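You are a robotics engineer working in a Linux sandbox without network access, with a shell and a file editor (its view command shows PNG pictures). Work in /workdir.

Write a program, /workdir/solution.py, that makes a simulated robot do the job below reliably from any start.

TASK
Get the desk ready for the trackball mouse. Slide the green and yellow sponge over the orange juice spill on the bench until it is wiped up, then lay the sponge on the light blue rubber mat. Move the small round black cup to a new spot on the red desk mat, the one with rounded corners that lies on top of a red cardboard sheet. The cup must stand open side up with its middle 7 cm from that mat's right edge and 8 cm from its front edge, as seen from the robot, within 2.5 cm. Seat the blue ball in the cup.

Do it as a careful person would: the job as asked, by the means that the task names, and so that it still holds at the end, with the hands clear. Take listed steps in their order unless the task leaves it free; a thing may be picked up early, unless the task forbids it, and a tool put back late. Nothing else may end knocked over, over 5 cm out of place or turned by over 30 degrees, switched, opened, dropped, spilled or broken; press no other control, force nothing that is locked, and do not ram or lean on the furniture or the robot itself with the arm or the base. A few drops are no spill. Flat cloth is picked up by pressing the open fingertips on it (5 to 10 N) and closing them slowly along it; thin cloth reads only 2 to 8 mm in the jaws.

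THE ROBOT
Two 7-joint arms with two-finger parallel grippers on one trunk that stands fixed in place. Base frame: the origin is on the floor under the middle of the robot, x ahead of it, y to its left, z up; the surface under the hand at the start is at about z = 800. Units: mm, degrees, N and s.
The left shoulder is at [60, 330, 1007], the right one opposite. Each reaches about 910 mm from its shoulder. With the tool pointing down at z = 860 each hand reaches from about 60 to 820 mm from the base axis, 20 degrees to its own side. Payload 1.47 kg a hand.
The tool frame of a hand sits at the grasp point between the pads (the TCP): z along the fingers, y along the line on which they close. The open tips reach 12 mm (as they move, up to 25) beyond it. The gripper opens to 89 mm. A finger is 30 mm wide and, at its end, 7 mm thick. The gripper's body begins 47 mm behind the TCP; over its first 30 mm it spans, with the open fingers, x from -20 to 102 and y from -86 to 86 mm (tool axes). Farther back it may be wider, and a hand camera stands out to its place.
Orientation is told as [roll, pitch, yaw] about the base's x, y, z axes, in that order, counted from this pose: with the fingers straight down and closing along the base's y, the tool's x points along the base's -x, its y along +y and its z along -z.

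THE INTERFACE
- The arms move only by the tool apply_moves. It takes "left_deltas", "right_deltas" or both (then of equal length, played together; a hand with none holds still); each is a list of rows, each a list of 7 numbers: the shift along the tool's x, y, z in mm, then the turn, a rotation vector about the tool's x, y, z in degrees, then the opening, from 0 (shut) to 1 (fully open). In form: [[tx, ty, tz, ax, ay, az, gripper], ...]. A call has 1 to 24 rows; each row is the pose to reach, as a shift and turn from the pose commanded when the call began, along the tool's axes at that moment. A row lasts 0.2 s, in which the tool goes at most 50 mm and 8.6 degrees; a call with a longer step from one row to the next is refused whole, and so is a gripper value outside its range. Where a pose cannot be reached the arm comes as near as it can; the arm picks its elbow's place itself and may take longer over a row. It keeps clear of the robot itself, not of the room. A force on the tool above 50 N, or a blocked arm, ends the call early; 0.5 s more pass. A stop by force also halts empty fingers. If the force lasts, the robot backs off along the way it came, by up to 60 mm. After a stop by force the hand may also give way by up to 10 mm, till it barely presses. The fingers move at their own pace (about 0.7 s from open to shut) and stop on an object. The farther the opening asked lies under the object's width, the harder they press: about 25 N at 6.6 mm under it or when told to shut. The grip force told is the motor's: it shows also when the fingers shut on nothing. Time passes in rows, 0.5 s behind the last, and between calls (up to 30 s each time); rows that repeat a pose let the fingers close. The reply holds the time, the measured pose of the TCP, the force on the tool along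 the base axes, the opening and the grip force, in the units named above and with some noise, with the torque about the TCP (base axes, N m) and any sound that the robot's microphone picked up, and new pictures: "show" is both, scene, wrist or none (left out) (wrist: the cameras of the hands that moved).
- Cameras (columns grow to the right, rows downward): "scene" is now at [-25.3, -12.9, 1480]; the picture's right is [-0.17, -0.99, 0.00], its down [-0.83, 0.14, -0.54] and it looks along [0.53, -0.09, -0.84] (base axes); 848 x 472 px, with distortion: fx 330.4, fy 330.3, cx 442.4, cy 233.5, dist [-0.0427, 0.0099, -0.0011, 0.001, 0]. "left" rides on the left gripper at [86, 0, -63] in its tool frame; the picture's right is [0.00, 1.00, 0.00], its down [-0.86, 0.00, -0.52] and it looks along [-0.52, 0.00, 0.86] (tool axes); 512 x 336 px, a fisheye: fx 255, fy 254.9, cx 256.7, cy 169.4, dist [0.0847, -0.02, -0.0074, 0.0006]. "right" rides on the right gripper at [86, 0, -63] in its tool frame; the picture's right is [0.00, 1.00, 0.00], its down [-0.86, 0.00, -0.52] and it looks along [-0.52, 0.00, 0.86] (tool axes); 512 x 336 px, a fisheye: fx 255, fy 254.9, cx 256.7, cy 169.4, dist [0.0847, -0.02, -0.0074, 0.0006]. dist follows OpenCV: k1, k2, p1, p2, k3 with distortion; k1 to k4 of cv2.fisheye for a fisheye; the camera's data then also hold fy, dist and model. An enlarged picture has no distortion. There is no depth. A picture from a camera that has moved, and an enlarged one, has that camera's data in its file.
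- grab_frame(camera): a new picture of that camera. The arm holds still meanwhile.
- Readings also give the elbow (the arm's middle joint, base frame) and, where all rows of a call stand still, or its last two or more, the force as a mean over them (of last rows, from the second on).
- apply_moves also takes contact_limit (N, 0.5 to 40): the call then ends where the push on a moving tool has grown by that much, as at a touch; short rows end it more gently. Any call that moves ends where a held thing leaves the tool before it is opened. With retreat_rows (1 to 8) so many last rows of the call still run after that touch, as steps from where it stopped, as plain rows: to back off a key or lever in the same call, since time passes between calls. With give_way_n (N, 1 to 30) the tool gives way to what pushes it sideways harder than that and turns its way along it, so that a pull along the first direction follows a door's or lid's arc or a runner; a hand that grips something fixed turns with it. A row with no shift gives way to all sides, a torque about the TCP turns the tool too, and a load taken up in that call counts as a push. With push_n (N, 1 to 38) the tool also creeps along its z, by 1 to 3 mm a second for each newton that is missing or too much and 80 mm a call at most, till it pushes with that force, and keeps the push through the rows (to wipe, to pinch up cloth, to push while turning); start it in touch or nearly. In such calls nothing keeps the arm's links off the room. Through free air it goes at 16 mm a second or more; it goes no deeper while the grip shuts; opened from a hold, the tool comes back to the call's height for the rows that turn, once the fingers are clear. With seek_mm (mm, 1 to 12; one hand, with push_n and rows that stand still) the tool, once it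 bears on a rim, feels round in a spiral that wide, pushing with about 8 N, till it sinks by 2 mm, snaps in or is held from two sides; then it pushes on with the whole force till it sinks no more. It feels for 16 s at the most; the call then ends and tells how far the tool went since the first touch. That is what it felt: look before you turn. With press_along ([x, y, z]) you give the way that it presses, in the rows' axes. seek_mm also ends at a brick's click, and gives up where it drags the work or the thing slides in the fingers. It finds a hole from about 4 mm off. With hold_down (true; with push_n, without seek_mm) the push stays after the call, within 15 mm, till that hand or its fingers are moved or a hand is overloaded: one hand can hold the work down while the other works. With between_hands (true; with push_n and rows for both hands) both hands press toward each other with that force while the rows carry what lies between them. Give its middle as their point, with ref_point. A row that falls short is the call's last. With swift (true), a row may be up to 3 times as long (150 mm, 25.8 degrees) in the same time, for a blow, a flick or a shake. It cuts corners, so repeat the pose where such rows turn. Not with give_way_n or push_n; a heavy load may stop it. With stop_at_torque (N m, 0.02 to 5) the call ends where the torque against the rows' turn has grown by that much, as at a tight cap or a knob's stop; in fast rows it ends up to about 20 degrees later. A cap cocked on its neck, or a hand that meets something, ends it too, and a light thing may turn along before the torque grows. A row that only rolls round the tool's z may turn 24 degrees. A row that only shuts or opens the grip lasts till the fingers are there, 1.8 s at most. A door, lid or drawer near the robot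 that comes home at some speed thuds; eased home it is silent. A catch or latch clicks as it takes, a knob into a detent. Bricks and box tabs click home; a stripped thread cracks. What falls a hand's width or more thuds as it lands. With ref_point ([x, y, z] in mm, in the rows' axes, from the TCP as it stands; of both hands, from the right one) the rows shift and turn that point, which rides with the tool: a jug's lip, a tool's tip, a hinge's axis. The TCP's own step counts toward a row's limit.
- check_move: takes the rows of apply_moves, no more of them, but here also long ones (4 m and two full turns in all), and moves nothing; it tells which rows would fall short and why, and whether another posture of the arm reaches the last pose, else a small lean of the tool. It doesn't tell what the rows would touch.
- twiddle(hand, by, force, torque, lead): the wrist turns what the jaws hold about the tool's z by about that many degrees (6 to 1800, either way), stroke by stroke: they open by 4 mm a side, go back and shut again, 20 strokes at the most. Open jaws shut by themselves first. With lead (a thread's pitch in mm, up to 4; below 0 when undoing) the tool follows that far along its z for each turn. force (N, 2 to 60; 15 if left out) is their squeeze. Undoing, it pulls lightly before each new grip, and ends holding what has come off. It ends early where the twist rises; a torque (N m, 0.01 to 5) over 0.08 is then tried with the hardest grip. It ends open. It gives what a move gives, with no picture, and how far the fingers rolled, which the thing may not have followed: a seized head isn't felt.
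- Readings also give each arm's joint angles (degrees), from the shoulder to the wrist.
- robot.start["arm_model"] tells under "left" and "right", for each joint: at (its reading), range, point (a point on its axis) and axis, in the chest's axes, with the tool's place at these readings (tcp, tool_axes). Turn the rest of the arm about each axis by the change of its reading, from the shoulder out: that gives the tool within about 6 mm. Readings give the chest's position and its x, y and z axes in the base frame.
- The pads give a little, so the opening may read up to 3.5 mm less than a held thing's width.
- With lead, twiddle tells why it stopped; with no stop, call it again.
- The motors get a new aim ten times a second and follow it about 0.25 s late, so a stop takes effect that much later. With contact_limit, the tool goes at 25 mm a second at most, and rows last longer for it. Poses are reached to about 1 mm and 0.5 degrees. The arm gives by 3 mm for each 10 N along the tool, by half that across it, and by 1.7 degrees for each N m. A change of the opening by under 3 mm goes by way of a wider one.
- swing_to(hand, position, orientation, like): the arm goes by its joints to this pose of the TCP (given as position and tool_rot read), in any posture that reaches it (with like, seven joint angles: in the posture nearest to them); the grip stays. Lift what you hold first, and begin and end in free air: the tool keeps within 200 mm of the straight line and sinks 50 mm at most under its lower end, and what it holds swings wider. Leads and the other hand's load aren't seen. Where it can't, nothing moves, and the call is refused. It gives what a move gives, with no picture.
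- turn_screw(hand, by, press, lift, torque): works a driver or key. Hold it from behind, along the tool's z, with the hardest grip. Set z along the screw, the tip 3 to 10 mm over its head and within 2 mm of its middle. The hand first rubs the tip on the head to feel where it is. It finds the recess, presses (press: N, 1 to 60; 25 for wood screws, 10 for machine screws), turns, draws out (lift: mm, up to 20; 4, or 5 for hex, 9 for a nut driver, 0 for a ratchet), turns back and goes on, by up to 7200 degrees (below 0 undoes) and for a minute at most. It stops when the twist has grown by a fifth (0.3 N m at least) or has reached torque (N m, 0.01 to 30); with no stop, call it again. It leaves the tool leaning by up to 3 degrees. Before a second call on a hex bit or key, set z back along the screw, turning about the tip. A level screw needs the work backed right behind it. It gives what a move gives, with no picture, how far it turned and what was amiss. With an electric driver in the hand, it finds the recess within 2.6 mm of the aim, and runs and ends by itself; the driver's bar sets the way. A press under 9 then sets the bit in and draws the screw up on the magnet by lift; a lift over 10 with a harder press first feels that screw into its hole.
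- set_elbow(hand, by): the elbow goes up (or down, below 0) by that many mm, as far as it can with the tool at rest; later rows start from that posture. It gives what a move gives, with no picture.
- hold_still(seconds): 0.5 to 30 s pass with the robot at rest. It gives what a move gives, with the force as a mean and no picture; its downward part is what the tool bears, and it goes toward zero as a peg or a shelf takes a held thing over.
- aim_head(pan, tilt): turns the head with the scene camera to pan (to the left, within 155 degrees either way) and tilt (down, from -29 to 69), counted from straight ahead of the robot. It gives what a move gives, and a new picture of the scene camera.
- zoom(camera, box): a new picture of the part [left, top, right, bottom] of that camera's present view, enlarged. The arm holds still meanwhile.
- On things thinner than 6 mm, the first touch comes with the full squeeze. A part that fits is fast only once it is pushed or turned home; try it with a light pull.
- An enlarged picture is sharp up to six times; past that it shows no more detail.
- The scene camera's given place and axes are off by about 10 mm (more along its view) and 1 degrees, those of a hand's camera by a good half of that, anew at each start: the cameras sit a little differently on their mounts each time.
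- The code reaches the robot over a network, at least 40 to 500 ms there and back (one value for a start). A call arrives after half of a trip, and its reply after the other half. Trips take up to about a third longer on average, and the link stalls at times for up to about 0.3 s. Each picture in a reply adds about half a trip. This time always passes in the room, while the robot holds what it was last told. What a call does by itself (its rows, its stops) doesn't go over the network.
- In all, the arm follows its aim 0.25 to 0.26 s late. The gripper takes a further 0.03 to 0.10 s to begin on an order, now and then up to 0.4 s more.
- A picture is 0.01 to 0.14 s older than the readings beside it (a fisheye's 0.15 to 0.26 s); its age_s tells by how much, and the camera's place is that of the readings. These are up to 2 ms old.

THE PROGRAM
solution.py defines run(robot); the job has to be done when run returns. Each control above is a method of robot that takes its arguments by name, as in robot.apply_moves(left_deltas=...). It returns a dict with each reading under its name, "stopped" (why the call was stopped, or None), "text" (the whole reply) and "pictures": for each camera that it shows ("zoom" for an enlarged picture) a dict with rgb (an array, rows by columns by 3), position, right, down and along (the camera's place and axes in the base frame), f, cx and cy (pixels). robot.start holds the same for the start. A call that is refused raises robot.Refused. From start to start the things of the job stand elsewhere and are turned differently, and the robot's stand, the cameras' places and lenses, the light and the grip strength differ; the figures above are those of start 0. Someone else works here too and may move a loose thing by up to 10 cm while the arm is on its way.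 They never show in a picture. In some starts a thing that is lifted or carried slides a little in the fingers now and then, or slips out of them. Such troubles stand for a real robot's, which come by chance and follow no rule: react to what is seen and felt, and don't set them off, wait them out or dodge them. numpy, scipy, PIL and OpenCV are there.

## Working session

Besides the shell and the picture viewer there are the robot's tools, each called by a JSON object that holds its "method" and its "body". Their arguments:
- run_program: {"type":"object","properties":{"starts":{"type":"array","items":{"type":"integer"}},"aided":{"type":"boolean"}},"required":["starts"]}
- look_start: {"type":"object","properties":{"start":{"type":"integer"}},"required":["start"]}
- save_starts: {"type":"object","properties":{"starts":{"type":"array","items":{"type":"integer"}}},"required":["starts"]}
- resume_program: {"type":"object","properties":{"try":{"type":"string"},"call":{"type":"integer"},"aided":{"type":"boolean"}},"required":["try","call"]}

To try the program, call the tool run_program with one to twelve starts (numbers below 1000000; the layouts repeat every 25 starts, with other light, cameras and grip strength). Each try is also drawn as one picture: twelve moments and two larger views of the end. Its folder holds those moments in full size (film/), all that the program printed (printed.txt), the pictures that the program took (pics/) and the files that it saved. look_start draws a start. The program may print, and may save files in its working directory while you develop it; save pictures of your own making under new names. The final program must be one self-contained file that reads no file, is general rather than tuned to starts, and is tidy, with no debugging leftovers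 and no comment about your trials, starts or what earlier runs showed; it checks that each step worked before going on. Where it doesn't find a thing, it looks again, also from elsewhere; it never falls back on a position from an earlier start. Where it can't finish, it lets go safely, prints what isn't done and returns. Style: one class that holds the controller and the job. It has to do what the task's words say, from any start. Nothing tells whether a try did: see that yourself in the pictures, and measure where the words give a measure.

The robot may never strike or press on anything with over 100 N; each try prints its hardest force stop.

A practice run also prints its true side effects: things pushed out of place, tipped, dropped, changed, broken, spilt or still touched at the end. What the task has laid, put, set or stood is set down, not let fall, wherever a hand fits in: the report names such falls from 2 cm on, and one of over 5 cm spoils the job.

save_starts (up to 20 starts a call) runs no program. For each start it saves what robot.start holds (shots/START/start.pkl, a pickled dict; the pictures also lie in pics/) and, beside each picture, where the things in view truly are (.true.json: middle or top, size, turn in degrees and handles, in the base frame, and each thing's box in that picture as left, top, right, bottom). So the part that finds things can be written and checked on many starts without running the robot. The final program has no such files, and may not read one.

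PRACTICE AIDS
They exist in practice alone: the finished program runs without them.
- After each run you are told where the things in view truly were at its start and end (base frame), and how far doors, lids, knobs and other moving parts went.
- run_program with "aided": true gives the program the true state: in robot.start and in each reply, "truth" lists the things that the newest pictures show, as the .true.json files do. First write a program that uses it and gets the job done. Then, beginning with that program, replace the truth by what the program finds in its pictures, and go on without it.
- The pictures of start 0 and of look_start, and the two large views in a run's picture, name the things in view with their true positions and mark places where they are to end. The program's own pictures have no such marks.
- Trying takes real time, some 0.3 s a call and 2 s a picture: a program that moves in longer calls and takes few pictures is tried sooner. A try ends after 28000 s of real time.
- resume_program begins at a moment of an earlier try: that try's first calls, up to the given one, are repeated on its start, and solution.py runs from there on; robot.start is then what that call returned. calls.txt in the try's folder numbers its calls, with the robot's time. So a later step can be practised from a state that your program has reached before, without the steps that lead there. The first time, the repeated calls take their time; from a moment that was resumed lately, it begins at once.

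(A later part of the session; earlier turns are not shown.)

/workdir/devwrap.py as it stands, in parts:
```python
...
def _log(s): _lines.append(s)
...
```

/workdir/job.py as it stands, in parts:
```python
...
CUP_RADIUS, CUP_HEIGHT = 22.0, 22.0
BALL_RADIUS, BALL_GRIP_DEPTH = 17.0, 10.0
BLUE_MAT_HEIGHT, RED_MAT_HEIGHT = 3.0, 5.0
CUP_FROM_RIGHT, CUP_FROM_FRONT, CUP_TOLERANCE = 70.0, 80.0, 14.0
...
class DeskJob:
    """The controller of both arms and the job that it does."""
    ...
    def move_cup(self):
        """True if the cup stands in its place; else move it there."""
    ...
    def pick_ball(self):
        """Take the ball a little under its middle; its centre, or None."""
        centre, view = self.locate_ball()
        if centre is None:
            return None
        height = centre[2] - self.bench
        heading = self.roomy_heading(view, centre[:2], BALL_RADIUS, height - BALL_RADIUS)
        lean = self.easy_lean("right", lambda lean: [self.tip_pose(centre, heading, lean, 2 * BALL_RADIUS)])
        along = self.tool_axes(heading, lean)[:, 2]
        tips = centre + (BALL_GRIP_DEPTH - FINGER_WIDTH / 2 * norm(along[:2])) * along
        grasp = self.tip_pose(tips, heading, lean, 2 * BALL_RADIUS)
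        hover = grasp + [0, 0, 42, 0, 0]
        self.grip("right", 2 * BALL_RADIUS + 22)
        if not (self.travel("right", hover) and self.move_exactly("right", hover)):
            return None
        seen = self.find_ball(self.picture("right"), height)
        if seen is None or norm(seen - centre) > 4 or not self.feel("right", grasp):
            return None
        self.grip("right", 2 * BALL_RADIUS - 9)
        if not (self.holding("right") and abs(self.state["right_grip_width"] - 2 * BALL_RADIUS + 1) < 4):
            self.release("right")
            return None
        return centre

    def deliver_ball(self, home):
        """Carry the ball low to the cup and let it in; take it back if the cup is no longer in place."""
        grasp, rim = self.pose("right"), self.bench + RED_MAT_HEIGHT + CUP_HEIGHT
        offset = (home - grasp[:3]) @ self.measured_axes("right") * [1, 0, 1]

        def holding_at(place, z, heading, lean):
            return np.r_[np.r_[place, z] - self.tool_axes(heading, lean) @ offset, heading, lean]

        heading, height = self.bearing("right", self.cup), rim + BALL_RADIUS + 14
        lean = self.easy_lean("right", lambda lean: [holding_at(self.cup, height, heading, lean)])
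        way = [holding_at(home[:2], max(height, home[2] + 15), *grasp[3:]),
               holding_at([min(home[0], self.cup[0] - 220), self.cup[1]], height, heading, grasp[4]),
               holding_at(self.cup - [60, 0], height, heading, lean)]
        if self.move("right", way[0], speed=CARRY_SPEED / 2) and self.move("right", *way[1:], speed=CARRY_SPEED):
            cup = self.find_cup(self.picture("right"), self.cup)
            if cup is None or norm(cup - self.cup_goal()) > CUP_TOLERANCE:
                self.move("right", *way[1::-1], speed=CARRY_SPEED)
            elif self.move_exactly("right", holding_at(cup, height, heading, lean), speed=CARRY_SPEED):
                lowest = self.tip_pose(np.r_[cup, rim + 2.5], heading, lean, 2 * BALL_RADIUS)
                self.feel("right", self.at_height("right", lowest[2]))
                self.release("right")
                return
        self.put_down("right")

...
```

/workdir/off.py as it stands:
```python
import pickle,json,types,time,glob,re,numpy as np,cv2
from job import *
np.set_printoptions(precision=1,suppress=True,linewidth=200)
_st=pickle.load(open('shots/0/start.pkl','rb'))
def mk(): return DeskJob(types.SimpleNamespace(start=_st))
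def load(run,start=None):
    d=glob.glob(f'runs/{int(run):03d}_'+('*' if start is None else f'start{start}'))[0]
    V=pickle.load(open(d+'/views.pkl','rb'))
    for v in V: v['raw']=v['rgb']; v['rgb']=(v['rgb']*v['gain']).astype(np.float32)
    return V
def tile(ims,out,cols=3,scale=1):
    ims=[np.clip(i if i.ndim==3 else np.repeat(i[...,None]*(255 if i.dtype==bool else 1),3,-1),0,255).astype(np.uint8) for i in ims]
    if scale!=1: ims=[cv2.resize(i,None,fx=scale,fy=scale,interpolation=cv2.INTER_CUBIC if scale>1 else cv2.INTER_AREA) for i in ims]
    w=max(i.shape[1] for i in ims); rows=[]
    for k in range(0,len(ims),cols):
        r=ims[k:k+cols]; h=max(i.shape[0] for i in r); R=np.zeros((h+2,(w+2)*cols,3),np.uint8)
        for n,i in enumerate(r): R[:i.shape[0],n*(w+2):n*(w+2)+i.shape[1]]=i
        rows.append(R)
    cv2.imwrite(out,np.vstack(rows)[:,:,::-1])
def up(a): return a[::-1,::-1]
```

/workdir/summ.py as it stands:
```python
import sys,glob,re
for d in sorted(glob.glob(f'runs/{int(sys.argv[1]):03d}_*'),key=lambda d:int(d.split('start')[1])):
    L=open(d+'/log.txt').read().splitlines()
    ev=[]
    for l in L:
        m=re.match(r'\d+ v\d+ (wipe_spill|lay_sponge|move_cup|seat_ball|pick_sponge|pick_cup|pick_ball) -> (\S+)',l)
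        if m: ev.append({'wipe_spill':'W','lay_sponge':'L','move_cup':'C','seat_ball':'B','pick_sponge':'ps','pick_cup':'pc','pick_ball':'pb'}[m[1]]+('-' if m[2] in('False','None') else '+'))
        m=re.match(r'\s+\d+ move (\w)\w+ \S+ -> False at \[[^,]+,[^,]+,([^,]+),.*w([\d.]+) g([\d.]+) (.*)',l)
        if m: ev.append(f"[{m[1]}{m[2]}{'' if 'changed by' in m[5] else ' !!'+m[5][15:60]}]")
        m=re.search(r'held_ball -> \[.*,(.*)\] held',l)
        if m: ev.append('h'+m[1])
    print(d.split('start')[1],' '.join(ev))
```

```bash
cd /workdir && for s in 10 101; do echo == $s; sed -n '/INJECT slip of ball/,$p' runs/010_start$s/log.txt | grep -E "INJECT|ball" | cut -c1-160 | head -12; done; python3 - <<'EOF'
from off import *
A=load(10,132);B=load(10,157)
tile([A[46]['raw'],A[47]['raw'],A[49]['raw'][60:400,330:842],B[50]['raw'],B[51]['raw'],B[53]['raw'][60:400,330:842]],'t.png',3)
EOF
```

```text
== 10
INJECT slip of ball at [509.8, -324.1, 878.2]
239 v46 deliver_ball -> None 
239 v46 seat_ball -> False 
241 v48 find_ball -> None 
244 v49 find_ball -> [416.9,-330.3,816.4] 
249 v51 find_ball -> [417.4,-331.6,816.4] 
249 v51 find_ball -> [417.4,-331.8,816.4] 
249 v51 locate_ball -> ([417.4,-331.8,816.4],view) 
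253 v52 find_ball -> [417.6,-331.9,816.4] 
259 v52 pick_ball -> [417.4,-331.8,816.4] 
273 v53 deliver_ball -> None 
273 v53 seat_ball -> False 
== 101
INJECT slip of ball at [431.5, -377.5, 873.3]
246 v53 deliver_ball -> None 
246 v53 seat_ball -> False 
248 v55 find_ball -> None 
251 v56 find_ball -> [401.1,-376.7,816.7] 
256 v58 find_ball -> [402.2,-378.3,816.7] 
256 v58 find_ball -> [401.2,-378.8,816.7] 
256 v58 locate_ball -> ([401.2,-378.8,816.7],view) 
260 v59 find_ball -> [401.9,-379.3,816.7] 
265 v59 pick_ball -> [401.2,-378.8,816.7] 
280 v60 deliver_ball -> None 
280 v60 seat_ball -> False 
```

View /workdir/t.png

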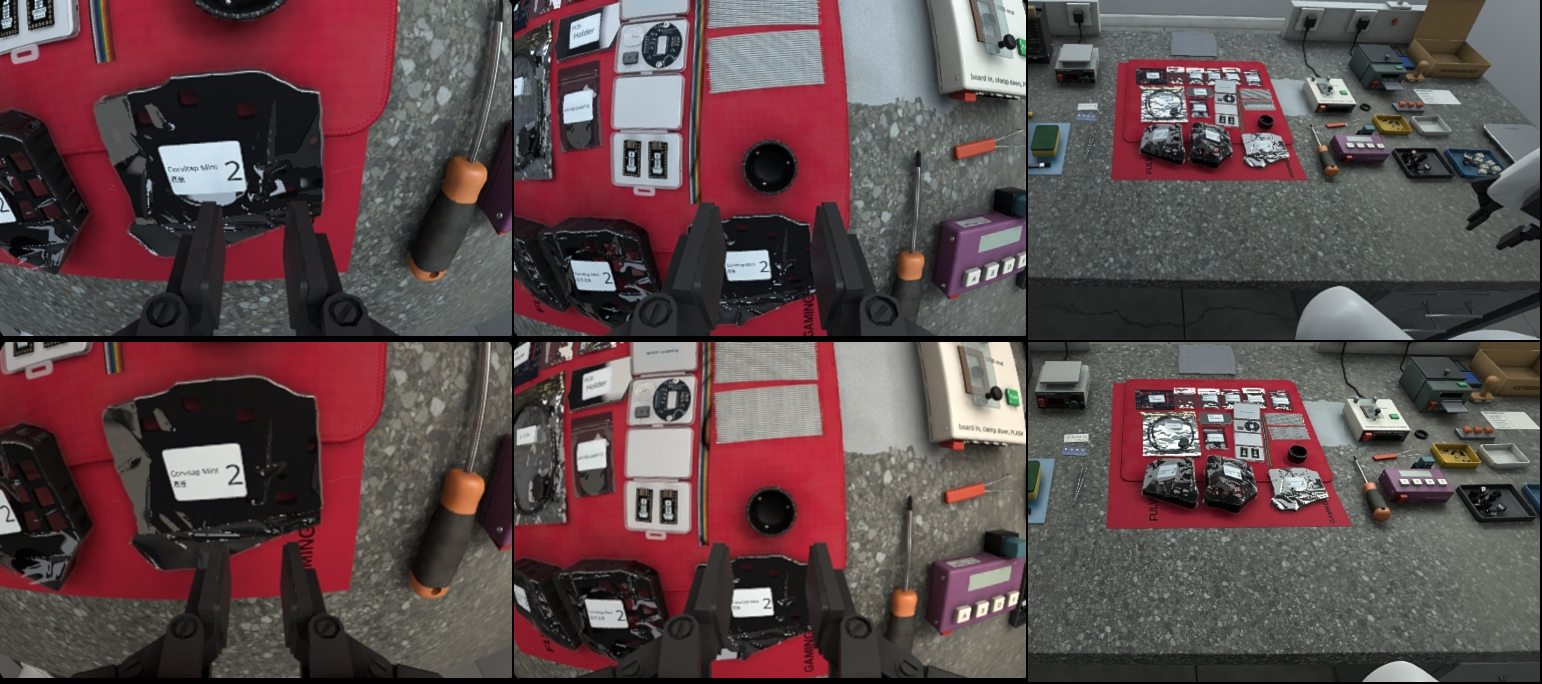

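```bash
cd /workdir && grep -nE "right|cup" runs/007_start7/printed.txt | cut -c1-200 | head -24; ls runs/007_start7/film; grep -nE "left" runs/007_*/printed.txt | grep -E "grip left 44|move left" | sed -E 's/^runs.007_(start[0-9]+).* at \[[^,]+,[^,]+,([^,]+),.*/\1 \2/' | awk '{a[$1]=a[$1]" "$2} END{for(k in a)print k,a[k]}'
```

```text
30:117 v24 find_cup -> [742.7,-184.] fits=((0.72,[742.7,-184.]),(0.72,[742.7,-184.]),(0.47,[672.2,-95.]))
31:118 v25 find_cup -> [743.2,-185.5] fits=((0.85,[743.2,-185.5]),(0.36,[683.2,-180.5]))
33:   120 grip right 56.00 -> None at [719.9,-190.6,946.8,11.9,24.1] F[0.0, 0.7, -0.8] w56.0 g0.1 
34:125 v26 find_cup -> [743.7,-186.] fits=((0.80,[743.7,-186.]),(0.20,[713.2,-227.]),(0.19,[707.7,-124.]))
35:   128 move right [743.2,-185.5,839.9,2.9,0.] -> True at [741.3,-185.7,840.1,3.1,0.] F[-0.4, 0.3, 0.2] w56.0 g0.0 
36:   129 grip right 50.00 -> None at [741.2,-185.8,840.,3.1,0.] F[0.4, 1.1, 0.1] w50.2 g0.0 
37:   130 move right [743.2,-185.5,831.2,2.9,0.] -> True at [743.9,-185.7,831.3,2.5,0.] F[0.1, 0.9, 0.4] w50.2 g0.1 
38:   132 grip right 35.00 -> None at [743.6,-185.6,830.9,2.6,0.] F[-0.5, -0.1, 0.0] w44.1 g27.7 
39:132 v26 pick_cup -> True 
40:   138 move right [743.8,-375.9,820.,2.5,-0.1] -> False at [743.3,-375.7,839.5,2.5,-0.1] F[-0.9, -0.8, 1.2] w42.7 g24.9 stopped in row 7 (right hand): the force on the tool changed by as much as wa
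41:   140 grip right 54.70 -> None at [743.3,-375.7,839.5,2.5,-0.1] F[-0.4, 0.8, 0.1] w54.9 g0.0 
42:142 v26 move_cup -> False 
43:143 v27 find_cup -> [742.8,-374.7] fits=((0.94,[742.8,-374.7]),(0.94,[742.8,-374.7]),(0.94,[742.8,-374.7]))
44:143 v27 find_cup -> [742.8,-374.7] fits=((0.94,[742.8,-374.7]),(0.94,[742.8,-374.7]))
45:143 v27 move_cup -> True 
46:145 v28 find_cup -> [742.5,-375.3] fits=((0.89,[742.5,-375.3]),(0.89,[742.5,-375.3]),(0.88,[742.5,-375.3]))
47:145 v28 find_cup -> [742.5,-375.3] fits=((0.89,[742.5,-375.3]),(0.89,[742.5,-375.3]),(0.88,[742.5,-375.3]))
48:145 v28 move_cup -> True 
55:   154 grip right 56.00 -> None at [422.9,-305.1,926.8,4.,24.] F[-0.3, 0.3, -0.7] w55.7 g0.2 
57:   160 move right [446.4,-302.4,831.8,4.1,0.] -> True at [447.3,-302.9,830.6,4.4,0.3] F[0.3, 0.2, -0.9] w55.7 g0.1 
58:   162 grip right 25.00 -> None at [447.5,-302.9,830.9,4.4,0.3] F[-0.5, 0.7, -0.1] w33.5 g27.7 
61:169 v35 find_cup -> [744.5,-375.3] fits=((0.92,[744.5,-375.3]))
63:   173 move right [745.2,-375.2,853.3,-4.3,-0.2] -> True at [745.4,-375.,853.5,-4.3,-0.2] F[0.2, -0.6, -0.7] w33.5 g27.3 
64:   174 grip right 45.50 -> None at [745.4,-374.5,853.6,-4.2,-0.2] F[-0.5, -0.5, -0.4] w46.2 g0.1 
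00_0s.png
01_19s.png
02_36s.png
03_37s.png
04_53s.png
05_70s.png
06_93s.png
07_110s.png
08_123s.png
09_147s.png
10_178s.png
11_183s.png
start1  831.7 834. 837.2 831.2 839.7
start2  830.3 831.9 835.6 829.6 838.3
start3  830.3 832.6 834.4 829.4 837.3
start4  829.4 831.4 833.8 828.4 836.4
start5  830.2 832.1 834.8 829.8 837.6
start6  830. 832.1 833.9 829.3 836.9
start7  830.4 831.6 833.7 829. 836.3
start10  832.5 834.5 837.6 831.3 840.8
start8  830.8 832.9 834.9 829.5 838.1
start11  830.4 832.8 834.9 829.9 837.7
start9  831.4 834. 836.6 831.2 839.7
start12  831.1 833.2 835.9 830.5 838.9
```

```bash
cd /workdir && python3 - <<'EOF'
s=open('job.py').read()
def rep(a,b):
    global s
    assert s.count(a)==1,(s.count(a),a)
    s=s.replace(a,b)
rep("BALL_RADIUS, BALL_GRIP_DEPTH = 17.0, 10.0\n","BALL_RADIUS, BALL_GRIP_DEPTH = 17.0, 13.0\n")
rep('''"""Take the ball a little under its middle; its centre, or None."""''','''"""Take the ball with the fingertips well under its middle; its centre, or None."""''')
rep('''        way = [holding_at(home[:2], max(height, home[2] + 15), *grasp[3:]),
               holding_at([min(home[0], self.cup[0] - 220), self.cup[1]], height, heading, grasp[4]),
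''','''        run_up = home[:2] if abs(home[1] - self.cup[1]) < 60 else self.cup - [220, 0]
        way = [holding_at(home[:2], max(height, home[2] + 15), *grasp[3:]),
               holding_at(run_up, height, heading, grasp[4]),
''')
rep('''"""Carry the ball low to the cup and let it in; take it back if the cup is no longer in place."""''',
    '''"""Carry the ball low to the cup, from the front, and let it in; take it back if the cup has gone."""''')
open('job.py','w').write(s)
EOF
cat > faults2.py <<'EOF'


# ---- injected faults
def run(robot):
    global BALL_GRIP_DEPTH
    rng = np.random.default_rng(int(robot.start['pictures']['scene']['rgb'].sum()))
    j = DeskJob(robot)
    slid = rng.random() < 0.5
    gone = [rng.random() < 0.5]
    _log(f'INJECT slid {slid} gone {gone}')
    if slid: BALL_GRIP_DEPTH = 4.0
    deliver, find_cup, work, goal = j.deliver_ball, j.find_cup, j.work_through, j.cup_goal
    def d(home):
        if gone[0]:
            gone[0] = False; j.find_cup = lambda *a, **k: None
        deliver(home + [0, 0, 9 * slid]); j.find_cup = find_cup
    j.deliver_ball = d
    first = [True]
    def w(steps):
        r = work(steps)
        if first[0]:
            first[0] = False
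            off = np.array([rng.uniform(20, 50), rng.uniform(-35, 25)])
            _log(f'INJECT cup with ball moved by {off}')
            j.cup_goal = lambda: goal() + off
            j.move_cup(); j.cup_goal = goal; j.cup = goal()
        return r
    j.work_through = w
    try: j.run()
    finally:
        open('log.txt', 'w').write('\n'.join(_lines) + '\n')
        _pk.dump(_views, open('views.pkl', 'wb'))
EOF
cat job.py devwrap.py faults2.py > solution.py && python3 -c "import solution"
```

```text
(no output)
```

{"method": "run_program", "body": {"starts": [7,35,46,53,66,80], "aided": true}}

```text
start 7: the program ran to its end; ended at 266 s after 197 calls; force stops 0; side effects: none; picture: runs/011_start7/film.png
truly, at the start (base frame, mm): sponge middle [356.0, 78.0, 816.0]; silicone mat middle [640.0, 350.0, 801.0], turned -89.0 degrees; trackball cup middle [744.0, -186.0, 816.0], turned -90.0 degrees; red desk mat top [875.0, -200.0, 805.0], turned -90.0 degrees; trackball middle [446.0, -302.0, 817.0], turned -85.0 degrees; wrapped right keyboard case middle [638.0, -197.0, 828.0], turned -90.0 degrees; wrapped left keyboard case middle [644.0, -64.0, 827.0], turned -90.0 degrees; wrapped base plate middle [640.0, -348.0, 809.0], turned -90.0 degrees; leg middle [642.0, 133.0, 804.0], turned to -0.0 degrees (shut 0.0, open 4.0); cable middle [729.0, -305.0, 805.0], turned to 0.0 degrees (shut -55.0, open 55.0); pair of tweezers middle [650.0, 137.0, 804.0], turned -6.0 degrees; controller box middle [753.0, -261.0, 810.0], turned -96.0 degrees; controller board middle [758.0, -248.0, 813.0], turned -100.0 degrees; controller board middle [755.0, -274.0, 813.0], turned -97.0 degrees; board brush middle [565.0, 300.0, 807.0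], turned -84.0 degrees; cable middle [758.0, -307.0, 805.0], turned to 0.0 degrees (shut -55.0, open 55.0)
truly, at the end (base frame, mm): sponge middle [655.0, 258.0, 819.0]; silicone mat middle [640.0, 350.0, 801.0], turned -89.0 degrees; trackball cup middle [744.0, -375.0, 816.0], turned -91.0 degrees; red desk mat top [875.0, -200.0, 805.0], turned -90.0 degrees; trackball middle [744.0, -375.0, 827.0], turned -94.0 degrees; trackball cup top [744.0, -375.0, 808.0], turned -91.0 degrees; key tester switch middle [599.0, -562.0, 821.0], turned to -12.0 degrees (shut -12.0, open 12.0); test key a middle [626.0, -568.0, 844.0], slid to -0.0 (shut 0.0, open 4.0); test key s middle [626.0, -596.0, 844.0], slid to -0.0 (shut 0.0, open 4.0); test key d middle [626.0, -624.0, 844.0], slid to -0.0 (shut 0.0, open 4.0); test key f middle [626.0, -652.0, 844.0], slid to -0.0 (shut 0.0, open 4.0); brown key switch middle [569.0, -753.0, 812.0], turned 88.0 degrees; brown key switch middle [582.0, -732.0, 812.0], turned -84.0 degrees
truly, parts that move: leg turns from 0 (shut) to 4 (open) degrees: -0 at the start, -0 to -0 on the way, -0 at the end; cable turns from -55 (shut) to 55 (open) degrees: 0 at the start, 0 to 0 on the way, 0 at the end; cable turns from -55 (shut) to 55 (open) degrees: 0 at the start, 0 to 0 on the way, 0 at the end; key tester switch turns from -12 (shut) to 12 (open) degrees: -12 at the start, -12 to -12 on the way, -12 at the end; test key a slides from 0 (shut) to 4 (open) mm: -0 at the start, -0 to -0 on the way, -0 at the end; test key s slides from 0 (shut) to 4 (open) mm: -0 at the start, -0 to -0 on the way, -0 at the end; test key d slides from 0 (shut) to 4 (open) mm: -0 at the start, -0 to -0 on the way, -0 at the end; test key f slides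 from 0 (shut) to 4 (open) mm: -0 at the start, -0 to -0 on the way, -0 at the end
All done.

start 35: the program ran to its end; ended at 305 s after 202 calls; force stops 0; side effects: none; picture: runs/011_start35/film.png
truly, at the start (base frame, mm): sponge middle [259.0, 193.0, 816.0]; silicone mat middle [590.0, 400.0, 801.0], turned -89.0 degrees; trackball cup middle [694.0, -136.0, 816.0], turned -90.0 degrees; red desk mat top [825.0, -150.0, 805.0], turned -90.0 degrees; trackball middle [233.0, -281.0, 817.0], turned -137.0 degrees; trackball cup top [694.0, -136.0, 808.0], turned -90.0 degrees; leg middle [592.0, 183.0, 804.0], turned to -0.0 degrees (shut 0.0, open 4.0); pair of tweezers middle [600.0, 187.0, 804.0], turned -6.0 degrees; wrapped right keyboard case middle [588.0, -147.0, 828.0], turned -90.0 degrees; board brush middle [515.0, 350.0, 807.0], turned -84.0 degrees; wrapped base plate middle [590.0, -298.0, 809.0], turned -90.0 degrees; wrapped left keyboard case middle [594.0, -14.0, 827.0], turned -90.0 degrees; cable middle [679.0, -255.0, 805.0], turned to 0.0 degrees (shut -55.0, open 55.0); cross screwdriver middle [600.0, -460.0, 815.0], turned -2.0 degrees; controller board middle [705.0, -224.0, 813.0], turned -97.0 degrees; controller box middle [703.0, -211.0, 810.0], turned -96.0 degrees
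truly, at the end (base frame, mm): sponge middle [606.0, 306.0, 819.0]; silicone mat middle [590.0, 400.0, 801.0], turned -89.0 degrees; trackball cup middle [694.0, -325.0, 816.0], turned -90.0 degrees; red desk mat top [825.0, -150.0, 805.0], turned -90.0 degrees; trackball middle [694.0, -325.0, 827.0], turned -137.0 degrees; trackball cup top [694.0, -325.0, 808.0], turned -90.0 degrees; key tester switch middle [549.0, -512.0, 821.0], turned to -12.0 degrees (shut -12.0, open 12.0); stem middle [511.0, -703.0, 808.0], slid to -0.0 (shut 0.0, open 4.0); test key s middle [576.0, -546.0, 844.0], slid to -0.0 (shut 0.0, open 4.0); test key d middle [576.0, -574.0, 844.0], slid to -0.0 (shut 0.0, open 4.0); brown key switch middle [519.0, -703.0, 812.0], turned 88.0 degrees; test key a middle [576.0, -518.0, 844.0], slid to -0.0 (shut 0.0, open 4.0); test key f middle [576.0, -602.0, 844.0], slid to -0.0 (shut 0.0, open 4.0); brown key switch middle [532.0, -682.0, 812.0], turned -84.0 degrees; brown key switch middle [540.0, -704.0, 812.0], turned 115.0 degrees; brown key switch middle [553.0, -685.0, 812.0], turned 146.0 degrees
truly, parts that move: leg turns from 0 (shut) to 4 (open) degrees: -0 at the start, -0 to -0 on the way, -0 at the end; cable turns from -55 (shut) to 55 (open) degrees: 0 at the start, 0 to 0 on the way, 0 at the end; cable turns from -55 (shut) to 55 (open) degrees: 0 at the start, 0 to 0 on the way, 0 at the end; cable turns from -55 (shut) to 55 (open) degrees: 0 at the start, 0 to 0 on the way, 0 at the end; test key a slides from 0 (shut) to 4 (open) mm: -0 at the start, -0 to -0 on the way, -0 at the end; key tester switch turns from -12 (shut) to 12 (open) degrees: -12 at the start, -12 to -12 on the way, -12 at the end; test key d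 slides from 0 (shut) to 4 (open) mm: -0 at the start, -0 to -0 on the way, -0 at the end; test key s slides from 0 (shut) to 4 (open) mm: -0 at the start, -0 to -0 on the way, -0 at the end
All done.

start 46: the program ran to its end; ended at 269 s after 206 calls; force stops 0; side effects: none; picture: runs/011_start46/film.png
truly, at the start (base frame, mm): sponge middle [389.0, 245.0, 816.0]; silicone mat middle [590.0, 400.0, 801.0], turned -89.0 degrees; trackball cup middle [694.0, -136.0, 816.0], turned -90.0 degrees; red desk mat top [825.0, -150.0, 805.0], turned -90.0 degrees; trackball middle [347.0, -171.0, 817.0], turned 131.0 degrees; trackball cup top [694.0, -136.0, 808.0], turned -90.0 degrees; leg middle [592.0, 183.0, 804.0], turned to -0.0 degrees (shut 0.0, open 4.0); pair of tweezers middle [600.0, 187.0, 804.0], turned -6.0 degrees; board brush middle [515.0, 350.0, 807.0], turned -84.0 degrees; wrapped right keyboard case middle [588.0, -147.0, 828.0], turned -90.0 degrees; wrapped base plate middle [590.0, -298.0, 809.0], turned -90.0 degrees; wrapped left keyboard case middle [594.0, -14.0, 827.0], turned -90.0 degrees; cable middle [679.0, -255.0, 805.0], turned to 0.0 degrees (shut -55.0, open 55.0); cross screwdriver middle [600.0, -460.0, 815.0], turned -2.0 degrees; controller board middle [705.0, -224.0, 813.0], turned -97.0 degrees; controller box middle [703.0, -211.0, 810.0], turned -96.0 degrees
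truly, at the end (base frame, mm): sponge middle [599.0, 304.0, 819.0]; silicone mat middle [590.0, 400.0, 801.0], turned -89.0 degrees; trackball cup middle [695.0, -325.0, 816.0], turned -89.0 degrees; red desk mat top [825.0, -150.0, 805.0], turned -90.0 degrees; trackball middle [695.0, -325.0, 827.0], turned 102.0 degrees; trackball cup top [695.0, -325.0, 808.0], turned -89.0 degrees; key tester switch middle [549.0, -512.0, 821.0], turned to -12.0 degrees (shut -12.0, open 12.0); stem middle [511.0, -703.0, 808.0], slid to -0.0 (shut 0.0, open 4.0); test key d middle [576.0, -574.0, 844.0], slid to -0.0 (shut 0.0, open 4.0); test key s middle [576.0, -546.0, 844.0], slid to -0.0 (shut 0.0, open 4.0); brown key switch middle [519.0, -703.0, 812.0], turned 88.0 degrees; test key f middle [576.0, -602.0, 844.0], slid to -0.0 (shut 0.0, open 4.0); test key a middle [576.0, -518.0, 844.0], slid to -0.0 (shut 0.0, open 4.0); brown key switch middle [532.0, -682.0, 812.0], turned -84.0 degrees; brown key switch middle [540.0, -704.0, 812.0], turned 115.0 degrees; brown key switch middle [553.0, -685.0, 812.0], turned 146.0 degrees
truly, parts that move: leg turns from 0 (shut) to 4 (open) degrees: -0 at the start, -0 to -0 on the way, -0 at the end; cable turns from -55 (shut) to 55 (open) degrees: 0 at the start, 0 to 0 on the way, 0 at the end; cable turns from -55 (shut) to 55 (open) degrees: 0 at the start, 0 to 0 on the way, 0 at the end; cable turns from -55 (shut) to 55 (open) degrees: 0 at the start, 0 to 0 on the way, 0 at the end; key tester switch turns from -12 (shut) to 12 (open) degrees: -12 at the start, -12 to -12 on the way, -12 at the end; test key s slides from 0 (shut) to 4 (open) mm: -0 at the start, -0 to -0 on the way, -0 at the end; test key d slides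 from 0 (shut) to 4 (open) mm: -0 at the start, -0 to -0 on the way, -0 at the end; test key a slides from 0 (shut) to 4 (open) mm: -0 at the start, -0 to -0 on the way, -0 at the end
All done.

start 53: the program ran to its end; ended at 237 s after 175 calls; force stops 0; side effects: none; picture: runs/011_start53/film.png
truly, at the start (base frame, mm): sponge middle [303.0, 20.0, 816.0]; silicone mat middle [590.0, 350.0, 801.0], turned -89.0 degrees; trackball cup middle [694.0, -186.0, 816.0], turned -90.0 degrees; red desk mat top [825.0, -200.0, 805.0], turned -90.0 degrees; trackball middle [236.0, -257.0, 817.0], turned 178.0 degrees; trackball cup top [694.0, -186.0, 808.0], turned -90.0 degrees; wrapped right keyboard case middle [588.0, -197.0, 828.0], turned -90.0 degrees; wrapped base plate middle [590.0, -348.0, 809.0], turned -90.0 degrees; leg middle [592.0, 133.0, 804.0], turned to -0.0 degrees (shut 0.0, open 4.0); pair of tweezers middle [600.0, 137.0, 804.0], turned -6.0 degrees; wrapped left keyboard case middle [594.0, -64.0, 827.0], turned -90.0 degrees; cable middle [679.0, -305.0, 805.0], turned to 0.0 degrees (shut -55.0, open 55.0); board brush middle [515.0, 300.0, 807.0], turned -84.0 degrees; controller box middle [703.0, -261.0, 810.0], turned -96.0 degrees; controller board middle [705.0, -274.0, 813.0], turned -97.0 degrees; controller board middle [708.0, -248.0, 813.0], turned -100.0 degrees
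truly, at the end (base frame, mm): sponge middle [608.0, 260.0, 819.0]; silicone mat middle [590.0, 350.0, 801.0], turned -89.0 degrees; trackball cup middle [694.0, -375.0, 816.0], turned -90.0 degrees; red desk mat top [825.0, -200.0, 805.0], turned -90.0 degrees; trackball middle [694.0, -375.0, 827.0], turned 174.0 degrees; trackball cup top [694.0, -375.0, 808.0], turned -90.0 degrees; key tester switch middle [549.0, -562.0, 821.0], turned to -12.0 degrees (shut -12.0, open 12.0); test key a middle [576.0, -568.0, 844.0], slid to -0.0 (shut 0.0, open 4.0); test key s middle [576.0, -596.0, 844.0], slid to -0.0 (shut 0.0, open 4.0); test key d middle [576.0, -624.0, 844.0], slid to -0.0 (shut 0.0, open 4.0); test key f middle [576.0, -652.0, 844.0], slid to -0.0 (shut 0.0, open 4.0); brown key switch middle [519.0, -753.0, 812.0], turned 88.0 degrees; brown key switch middle [532.0, -732.0, 812.0], turned -84.0 degrees; key tester middle [603.0, -610.0, 819.0], turned -90.0 degrees; cross screwdriver middle [600.0, -510.0, 815.0], turned -2.0 degrees; brown key switch middle [553.0, -735.0, 812.0], turned 146.0 degrees
truly, parts that move: leg turns from 0 (shut) to 4 (open) degrees: -0 at the start, -0 to -0 on the way, -0 at the end; cable turns from -55 (shut) to 55 (open) degrees: 0 at the start, 0 to 0 on the way, 0 at the end; cable turns from -55 (shut) to 55 (open) degrees: 0 at the start, 0 to 0 on the way, 0 at the end; cable turns from -55 (shut) to 55 (open) degrees: 0 at the start, 0 to 0 on the way, 0 at the end; key tester switch turns from -12 (shut) to 12 (open) degrees: -12 at the start, -12 to -12 on the way, -12 at the end; test key a slides from 0 (shut) to 4 (open) mm: -0 at the start, -0 to -0 on the way, -0 at the end; test key s slides from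 0 (shut) to 4 (open) mm: -0 at the start, -0 to -0 on the way, -0 at the end; test key d slides from 0 (shut) to 4 (open) mm: -0 at the start, -0 to -0 on the way, -0 at the end
All done.

start 66: the program ran to its end; ended at 307 s after 195 calls; force stops 0; side effects: none; picture: runs/011_start66/film.png
truly, at the start (base frame, mm): sponge middle [424.0, 2.0, 816.0]; silicone mat middle [640.0, 350.0, 801.0], turned -89.0 degrees; trackball cup middle [744.0, -186.0, 816.0], turned -90.0 degrees; red desk mat top [875.0, -200.0, 805.0], turned -90.0 degrees; trackball middle [438.0, -447.0, 817.0], turned -163.0 degrees; leg middle [642.0, 133.0, 804.0], turned to -0.0 degrees (shut 0.0, open 4.0); pair of tweezers middle [650.0, 137.0, 804.0], turned -6.0 degrees; wrapped left keyboard case middle [644.0, -64.0, 827.0], turned -90.0 degrees; wrapped right keyboard case middle [638.0, -197.0, 828.0], turned -90.0 degrees; board brush middle [565.0, 300.0, 807.0], turned -84.0 degrees; wrapped base plate middle [640.0, -348.0, 809.0], turned -90.0 degrees
truly, at the end (base frame, mm): sponge middle [659.0, 257.0, 819.0]; silicone mat middle [640.0, 350.0, 801.0], turned -89.0 degrees; trackball cup middle [744.0, -376.0, 816.0], turned -90.0 degrees; red desk mat top [875.0, -200.0, 805.0], turned -90.0 degrees; trackball middle [744.0, -376.0, 827.0], turned -148.0 degrees; trackball cup top [744.0, -376.0, 808.0], turned -90.0 degrees; key tester switch middle [599.0, -562.0, 821.0], turned to -12.0 degrees (shut -12.0, open 12.0); test key a middle [626.0, -568.0, 844.0], slid to -0.0 (shut 0.0, open 4.0); test key s middle [626.0, -596.0, 844.0], slid to -0.0 (shut 0.0, open 4.0); test key d middle [626.0, -624.0, 844.0], slid to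 -0.0 (shut 0.0, open 4.0); test key f middle [626.0, -652.0, 844.0], slid to -0.0 (shut 0.0, open 4.0); brown key switch middle [569.0, -753.0, 812.0], turned 88.0 degrees; brown key switch middle [582.0, -732.0, 812.0], turned -84.0 degrees
truly, parts that move: leg turns from 0 (shut) to 4 (open) degrees: -0 at the start, -0 to -0 on the way, -0 at the end; key tester switch turns from -12 (shut) to 12 (open) degrees: -12 at the start, -12 to -12 on the way, -12 at the end; test key a slides from 0 (shut) to 4 (open) mm: -0 at the start, -0 to -0 on the way, -0 at the end; test key s slides from 0 (shut) to 4 (open) mm: -0 at the start, -0 to -0 on the way, -0 at the end; test key d slides from 0 (shut) to 4 (open) mm: -0 at the start, -0 to -0 on the way, -0 at the end; test key f slides from 0 (shut) to 4 (open) mm: -0 at the start, -0 to -0 on the way, -0 at the end; cable turns from -55 (shut) to 55 (open) degrees: 0 at the start, 0 to 0 on the way, 0 at the end; cable turns from -55 (shut) to 55 (open) degrees: 0 at the start, 0 to 0 on the way, 0 at the end
All done.

start 80: the program ran to its end; ended at 236 s after 176 calls; force stops 0; side effects: none; picture: runs/011_start80/film.png
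truly, at the start (base frame, mm): sponge middle [379.0, 124.0, 816.0]; silicone mat middle [590.0, 300.0, 801.0], turned -89.0 degrees; trackball cup middle [694.0, -236.0, 816.0], turned -90.0 degrees; red desk mat top [825.0, -250.0, 805.0], turned -90.0 degrees; trackball middle [236.0, -206.0, 817.0], turned -154.0 degrees; wrapped right keyboard case middle [588.0, -247.0, 828.0], turned -90.0 degrees; wrapped base plate middle [590.0, -398.0, 809.0], turned -90.0 degrees; wrapped left keyboard case middle [594.0, -114.0, 827.0], turned -90.0 degrees; leg middle [592.0, 83.0, 804.0], turned to -0.0 degrees (shut 0.0, open 4.0); pair of tweezers middle [600.0, 87.0, 804.0], turned -6.0 degrees; board brush middle [515.0, 250.0, 807.0], turned -84.0 degrees; cable middle [679.0, -355.0, 805.0], turned to 0.0 degrees (shut -55.0, open 55.0); controller box middle [703.0, -311.0, 810.0], turned -96.0 degrees; controller board middle [705.0, -324.0, 813.0], turned -97.0 degrees; controller board middle [708.0, -298.0, 813.0], turned -100.0 degrees; cable middle [708.0, -357.0, 805.0], turned to 0.0 degrees (shut -55.0, open 55.0)
truly, at the end (base frame, mm): sponge middle [600.0, 205.0, 819.0]; silicone mat middle [590.0, 300.0, 801.0], turned -89.0 degrees; trackball cup middle [693.0, -421.0, 816.0], turned -90.0 degrees; red desk mat top [825.0, -250.0, 805.0], turned -90.0 degrees; trackball middle [693.0, -421.0, 827.0], turned -159.0 degrees; trackball cup top [693.0, -421.0, 808.0], turned -90.0 degrees; key tester switch middle [549.0, -612.0, 821.0], turned to -12.0 degrees (shut -12.0, open 12.0); test key a middle [576.0, -618.0, 844.0], slid to -0.0 (shut 0.0, open 4.0); test key s middle [576.0, -646.0, 844.0], slid to -0.0 (shut 0.0, open 4.0); test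 key d middle [576.0, -674.0, 844.0], slid to -0.0 (shut 0.0, open 4.0); rinsing dish middle [530.0, 730.0, 815.0], turned -90.0 degrees; test key f middle [576.0, -702.0, 844.0], slid to -0.0 (shut 0.0, open 4.0); cross screwdriver middle [600.0, -560.0, 815.0], turned -2.0 degrees; key tester middle [603.0, -660.0, 819.0], turned -90.0 degrees; brown key switch middle [532.0, -782.0, 812.0], turned -84.0 degrees; brown key switch middle [519.0, -803.0, 812.0], turned 88.0 degrees
truly, parts that move: leg turns from 0 (shut) to 4 (open) degrees: -0 at the start, -0 to -0 on the way, -0 at the end; cable turns from -55 (shut) to 55 (open) degrees: 0 at the start, 0 to 0 on the way, 0 at the end; cable turns from -55 (shut) to 55 (open) degrees: 0 at the start, 0 to 0 on the way, 0 at the end; cable turns from -55 (shut) to 55 (open) degrees: 0 at the start, 0 to 0 on the way, 0 at the end; key tester switch turns from -12 (shut) to 12 (open) degrees: -12 at the start, -12 to -12 on the way, -12 at the end; test key a slides from 0 (shut) to 4 (open) mm: -0 at the start, -0 to -0 on the way, -0 at the end; test key s slides from 0 (shut) to 4 (open) mm: -0 at the start, -0 to -0 on the way, -0 at the end; test key d slides from 0 (shut) to 4 (open) mm: -0 at the start, -0 to -0 on the way, -0 at the end
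All done.
```

```bash
cd /workdir && python3 summ.py 11; grep INJECT runs/011_*/log.txt; for s in 7 35 66; do echo == $s; grep -E "right|ball" runs/011_start$s/log.txt | cut -c1-190 | head -34; done
```

```text
7 ps+ [l836.1] W- W+ [l838.9] L- L+ pc+ [r831.4] C- C+ C+ pb+ [r837.] B- C+ pb+ B- C+ B+ pc+ [r831.3] C- W+ L+ pc+ [r831.6] C- C+ C+ B+ W+ L+ C+ C+ B+
35 ps+ [l836.5] W- W+ [l838.7] L- L+ pc+ [r830.9] C- C+ C+ pb+ [r839.4] B- C+ pb+ B- C+ B+ pc+ [r831.3] C- W+ L+ pc+ [r831.9] C- C+ C+ B+ W+ L+ C+ C+ B+
46 ps+ [l835.1] W- W+ [l837.8] L- L+ pc+ [r831.4] C- C+ C+ pb+ [r838.8] B- C+ pb+ B- C+ B+ pc+ [r831.4] C- W+ L+ pc+ [r831.] C- C+ C+ B+ W+ L+ C+ C+ B+
53 ps+ [l833.7] W- W+ [l836.8] L- L+ pc+ [r830.7] C- C+ C+ pb+ B- C+ B+ pc+ [r831.9] C- W+ L+ pc+ [r831.4] C- C+ C+ B+ W+ L+ C+ C+ B+
66 ps+ [l837.4] W- W+ [l840.4] L- L+ pc+ [r832.2] C- C+ C+ pb+ [r838.3] B- C+ pb+ B- C+ B+ pc+ [r832.9] C- W+ L+ pc+ [r832.9] C- C+ C+ B+ W+ L+ C+ C+ B+
80 ps+ [l835.2] W- W+ [l838.] L- L+ pc+ [r832.2] C- C+ C+ pb+ B- C+ B+ pc+ [r831.6] C- W+ L+ pc+ [r830.4] C- C+ C+ B+ W+ L+ C+ C+ B+
runs/011_start35/log.txt:INJECT slid True gone [True]
runs/011_start35/log.txt:INJECT cup with ball moved by [ 39.41903779 -28.97236227]
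runs/011_start46/log.txt:INJECT slid True gone [True]
runs/011_start46/log.txt:INJECT cup with ball moved by [40.67486969 21.75221532]
runs/011_start53/log.txt:INJECT slid True gone [False]
runs/011_start53/log.txt:INJECT cup with ball moved by [21.75552997 24.94710085]
runs/011_start66/log.txt:INJECT slid True gone [True]
runs/011_start66/log.txt:INJECT cup with ball moved by [33.78081354 10.69684716]
runs/011_start7/log.txt:INJECT slid True gone [True]
runs/011_start7/log.txt:INJECT cup with ball moved by [25.10369851 -7.62401321]
runs/011_start80/log.txt:INJECT slid True gone [False]
runs/011_start80/log.txt:INJECT cup with ball moved by [ 24.8668717  -23.52203075]
== 7
54 v16 find_ball -> [447.8,-301.7,815.7] 
   118 grip right 56.00 -> None at [721.,-192.5,945.5,12.,24.] F[1.2, 0.0, 0.7] w56.1 g0.0 
   125 move right [744.1,-185.2,838.6,3.,0.] -> True at [742.4,-185.2,837.3,2.9,0.] F[-0.3, 0.3, 1.4] w56.1 g0.0 
   126 grip right 50.00 -> None at [742.5,-185.2,837.4,2.9,0.1] F[-1.1, -0.4, 0.3] w49.7 g0.1 
   128 move right [744.1,-185.2,830.4,3.,0.] -> True at [744.3,-185.2,830.7,2.9,0.1] F[0.4, 1.1, 0.2] w49.7 g0.1 
   129 grip right 35.00 -> None at [744.3,-185.2,831.2,2.9,0.1] F[-0.2, -0.7, 0.3] w44.4 g27.8 
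   137 move right [745.3,-374.9,818.7,2.9,-0.1] -> False at [745.1,-375.4,831.4,3.,-0.1] F[-0.1, -0.1, 1.3] w44.4 g27.2 stopped in row 11 (right hand): the force on the tool changed by as mu
   138 grip right 56.40 -> None at [745.1,-375.5,831.4,2.9,0.] F[0.4, -0.3, -0.6] w56.2 g0.1 
144 v31 find_ball -> None 
146 v32 find_ball -> [447.8,-301.6,815.7] 
151 v34 find_ball -> [447.6,-303.3,815.7] 
151 v34 find_ball -> [447.6,-302.3,815.7] 
151 v34 locate_ball -> ([447.6,-302.3,815.7],view) 
   152 grip right 56.00 -> None at [420.8,-305.9,925.7,4.3,23.8] F[-0.1, 0.4, -0.6] w56.2 g0.1 
154 v35 find_ball -> [447.4,-302.3,815.7] 
   158 move right [447.6,-302.3,836.5,4.1,0.] -> True at [447.7,-302.8,837.3,4.,0.] F[0.0, 0.0, 0.0] w56.2 g0.2 
   160 grip right 25.00 -> None at [447.4,-302.8,837.2,4.,0.5] F[0.5, -1.3, -0.3] w34.0 g27.5 
160 v35 pick_ball -> [447.6,-302.3,815.7] 
   174 move right [446.4,-303.1,818.7,4.2,0.6] -> False at [447.,-303.3,837.,4.2,0.6] F[-0.4, -0.5, 0.4] w34.0 g27.7 stopped in row 13 (right hand): the force on the tool changed by as much 
   176 grip right 46.00 -> None at [447.,-303.3,837.,4.2,0.6] F[0.1, -0.2, 0.0] w46.3 g0.1 
178 v37 deliver_ball -> None 
178 v37 seat_ball -> False 
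180 v39 find_ball -> None 
182 v40 find_ball -> [447.3,-303.,815.7] 
189 v42 find_ball -> [447.1,-304.1,815.7] 
189 v42 find_ball -> [447.,-303.8,815.7] 
189 v42 locate_ball -> ([447.,-303.8,815.7],view) 
   190 grip right 56.00 -> None at [421.1,-307.1,926.7,4.3,23.8] F[-0.7, 0.8, 0.4] w56.2 g0.1 
193 v43 find_ball -> [445.4,-303.7,815.7] 
   196 move right [447.,-303.8,836.5,3.9,0.] -> True at [446.6,-303.1,836.9,4.,0.] F[0.2, 1.1, -0.8] w56.2 g0.0 
   198 grip right 25.00 -> None at [446.5,-303.,836.7,4.,0.] F[-0.3, 0.0, -0.4] w34.1 g27.3 
198 v43 pick_ball -> [447.,-303.8,815.7] 
   208 move right [745.5,-375.,853.,-3.7,0.] -> True at [745.7,-373.9,853.7,-3.7,0.] F[0.2, -0.3, 0.1] w34.1 g27.4 
   209 grip right 46.10 -> None at [745.6,-374.1,854.4,-3.7,0.] F[0.7, -1.0, 0.0] w46.5 g0.1 
== 35
60 v16 find_ball -> [233.4,-280.,816.] 
   130 grip right 56.00 -> None at [672.5,-142.6,946.,17.2,24.1] F[-0.3, 0.4, 0.4] w56.0 g0.0 
   137 move right [693.9,-134.4,838.9,-0.9,0.] -> True at [695.1,-135.5,839.2,-1.2,0.2] F[-1.2, 0.3, 0.8] w56.0 g0.1 
   139 grip right 50.00 -> None at [695.1,-135.5,839.2,-1.2,0.1] F[0.6, -0.1, -0.2] w49.8 g0.0 
   140 move right [693.9,-134.4,830.7,-0.9,0.] -> True at [693.9,-134.5,830.8,-0.7,0.2] F[0.8, 0.0, 0.4] w49.8 g0.0 
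   142 grip right 35.00 -> None at [693.8,-134.5,830.7,-0.7,0.2] F[0.7, -0.8, 0.5] w44.1 g27.2 
   150 move right [693.,-323.9,819.,-0.6,0.2] -> False at [693.2,-324.4,830.9,-0.7,0.2] F[-0.1, 0.0, 0.2] w44.1 g27.5 stopped in row 12 (right hand): the force on the tool changed by as much
   152 grip right 56.10 -> None at [694.1,-325.4,830.6,-0.7,0.2] F[-0.8, 0.8, 0.1] w55.6 g0.0 
157 v31 find_ball -> None 
161 v32 find_ball -> [233.5,-280.,816.] 
167 v34 find_ball -> [235.,-281.8,816.] 
167 v34 find_ball -> [234.,-280.3,816.] 
167 v34 locate_ball -> ([234.,-280.3,816.],view) 
   168 grip right 56.00 -> None at [250.4,-277.3,928.7,16.,3.8] F[-0.4, -0.4, 0.3] w55.6 g0.1 
173 v35 find_ball -> [234.3,-280.,816.] 
   177 move right [239.,-280.2,839.4,0.9,-12.] -> True at [238.4,-280.,839.5,1.,-11.7] F[0.2, -0.1, 0.4] w55.6 g0.0 
   179 grip right 25.00 -> None at [238.4,-280.,839.6,1.,-11.6] F[-0.2, 0.0, 0.2] w33.8 g27.2 
179 v35 pick_ball -> [234.,-280.3,816.] 
   199 move right [241.,-280.9,819.,1.1,-11.6] -> False at [239.3,-280.4,839.4,1.1,-11.6] F[0.2, 0.1, 0.4] w33.8 g28.0 stopped in row 13 (right hand): the force on the tool changed by as muc
   200 grip right 45.80 -> None at [239.2,-280.4,839.4,1.1,-11.6] F[-0.1, 0.1, -0.7] w45.6 g0.1 
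203 v37 deliver_ball -> None 
203 v37 seat_ball -> False 
206 v39 find_ball -> None 
209 v40 find_ball -> [234.4,-279.5,816.] 
215 v42 find_ball -> [235.6,-281.,816.] 
215 v42 find_ball -> [234.6,-279.6,816.] 
215 v42 locate_ball -> ([234.6,-279.6,816.],view) 
   216 grip right 56.00 -> None at [247.5,-272.5,927.,15.9,6.] F[-0.2, 0.1, 0.2] w55.5 g0.0 
219 v43 find_ball -> [235.,-279.6,816.] 
   223 move right [239.6,-279.5,839.4,1.1,-12.] -> True at [239.5,-278.7,840.1,1.1,-12.3] F[0.3, -0.2, 0.0] w55.5 g0.1 
   225 grip right 25.00 -> None at [239.6,-278.7,840.4,1.1,-12.3] F[0.3, 1.2, 0.6] w33.8 g22.2 
225 v43 pick_ball -> [234.6,-279.6,816.] 
   238 move right [695.7,-322.7,853.3,0.4,0.2] -> True at [696.5,-323.,854.7,0.5,0.2] F[0.6, 0.4, -0.1] w33.8 g22.8 
   239 grip right 45.80 -> None at [696.3,-323.,854.3,0.4,0.2] F[0.2, 0.2, -0.9] w45.5 g0.0 
== 66
62 v15 find_ball -> [438.1,-447.,816.6] 
   135 grip right 56.00 -> None at [721.1,-194.2,946.,11.9,24.3] F[-0.2, 0.4, 0.4] w56.2 g0.0 
   141 move right [743.7,-186.3,839.5,2.9,0.] -> True at [744.4,-185.7,840.7,2.9,0.1] F[-0.1, 0.9, 0.4] w56.2 g0.0 
   143 grip right 50.00 -> None at [744.3,-185.8,840.4,2.9,0.1] F[0.1, -0.5, -0.8] w50.1 g0.0 
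   144 move right [743.7,-186.3,831.4,2.9,0.] -> True at [743.3,-186.3,831.8,2.9,0.1] F[-0.2, -0.4, -0.6] w50.1 g0.1 
   146 grip right 35.00 -> None at [743.5,-186.2,831.9,2.9,0.2] F[-0.8, 0.8, 1.7] w43.8 g26.0 
   155 move right [743.8,-373.5,819.6,2.9,0.1] -> False at [744.3,-375.7,832.2,2.9,0.1] F[0.3, -0.2, 0.5] w43.8 g26.5 stopped in row 13 (right hand): the force on the tool changed by as much
   156 grip right 55.80 -> None at [743.5,-375.6,831.9,2.9,0.1] F[-0.4, -0.1, -0.7] w55.4 g0.0 
162 v30 find_ball -> None 
166 v31 find_ball -> [438.2,-447.,816.6] 
171 v33 find_ball -> [437.6,-447.1,816.6] 
171 v33 find_ball -> [438.3,-448.6,816.6] 
171 v33 locate_ball -> ([438.3,-448.6,816.6],view) 
   173 grip right 56.00 -> None at [410.8,-439.5,926.6,-17.,23.8] F[-0.4, -0.2, -0.2] w55.4 g0.0 
177 v34 find_ball -> [438.6,-449.,816.6] 
   181 move right [438.3,-448.6,837.4,-17.4,0.] -> True at [438.2,-448.6,837.8,-17.3,-0.1] F[0.1, 0.0, 0.1] w55.4 g0.1 
   183 grip right 25.00 -> None at [438.2,-448.6,838.2,-17.3,-0.1] F[-0.2, -0.3, 0.6] w34.2 g26.8 
183 v34 pick_ball -> [438.3,-448.6,816.6] 
   199 move right [439.8,-449.7,819.6,-17.1,0.1] -> False at [439.5,-449.2,838.3,-17.,0.2] F[-0.2, 0.3, 0.8] w34.2 g26.7 stopped in row 12 (right hand): the force on the tool changed by as m
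   200 grip right 46.20 -> None at [439.4,-449.2,838.3,-17.,0.2] F[0.3, -0.9, 0.0] w46.2 g0.1 
203 v36 deliver_ball -> None 
203 v36 seat_ball -> False 
206 v38 find_ball -> None 
209 v39 find_ball -> [439.5,-449.2,816.6] 
214 v41 find_ball -> [438.9,-450.,816.6] 
214 v41 find_ball -> [438.8,-450.6,816.6] 
214 v41 locate_ball -> ([438.8,-450.6,816.6],view) 
   216 grip right 56.00 -> None at [414.9,-443.1,926.6,-17.7,23.9] F[0.5, -0.3, 0.2] w55.4 g0.0 
219 v42 find_ball -> [439.6,-450.9,816.6] 
   223 move right [438.8,-450.6,837.4,-17.7,0.] -> True at [439.2,-449.3,837.9,-17.3,0.3] F[1.2, -0.5, 0.4] w55.4 g0.1 
   225 grip right 25.00 -> None at [439.1,-449.2,837.9,-17.4,0.3] F[-0.1, 1.1, -0.4] w33.9 g21.3 
225 v42 pick_ball -> [438.8,-450.6,816.6] 
   235 move right [743.9,-377.6,853.9,-4.,0.] -> True at [743.6,-377.1,853.9,-3.6,0.] F[0.4, 0.3, 0.0] w33.9 g21.2 
   237 grip right 45.90 -> None at [743.6,-376.8,854.1,-3.6,0.] F[-0.2, 0.0, -0.6] w45.7 g0.1 
```

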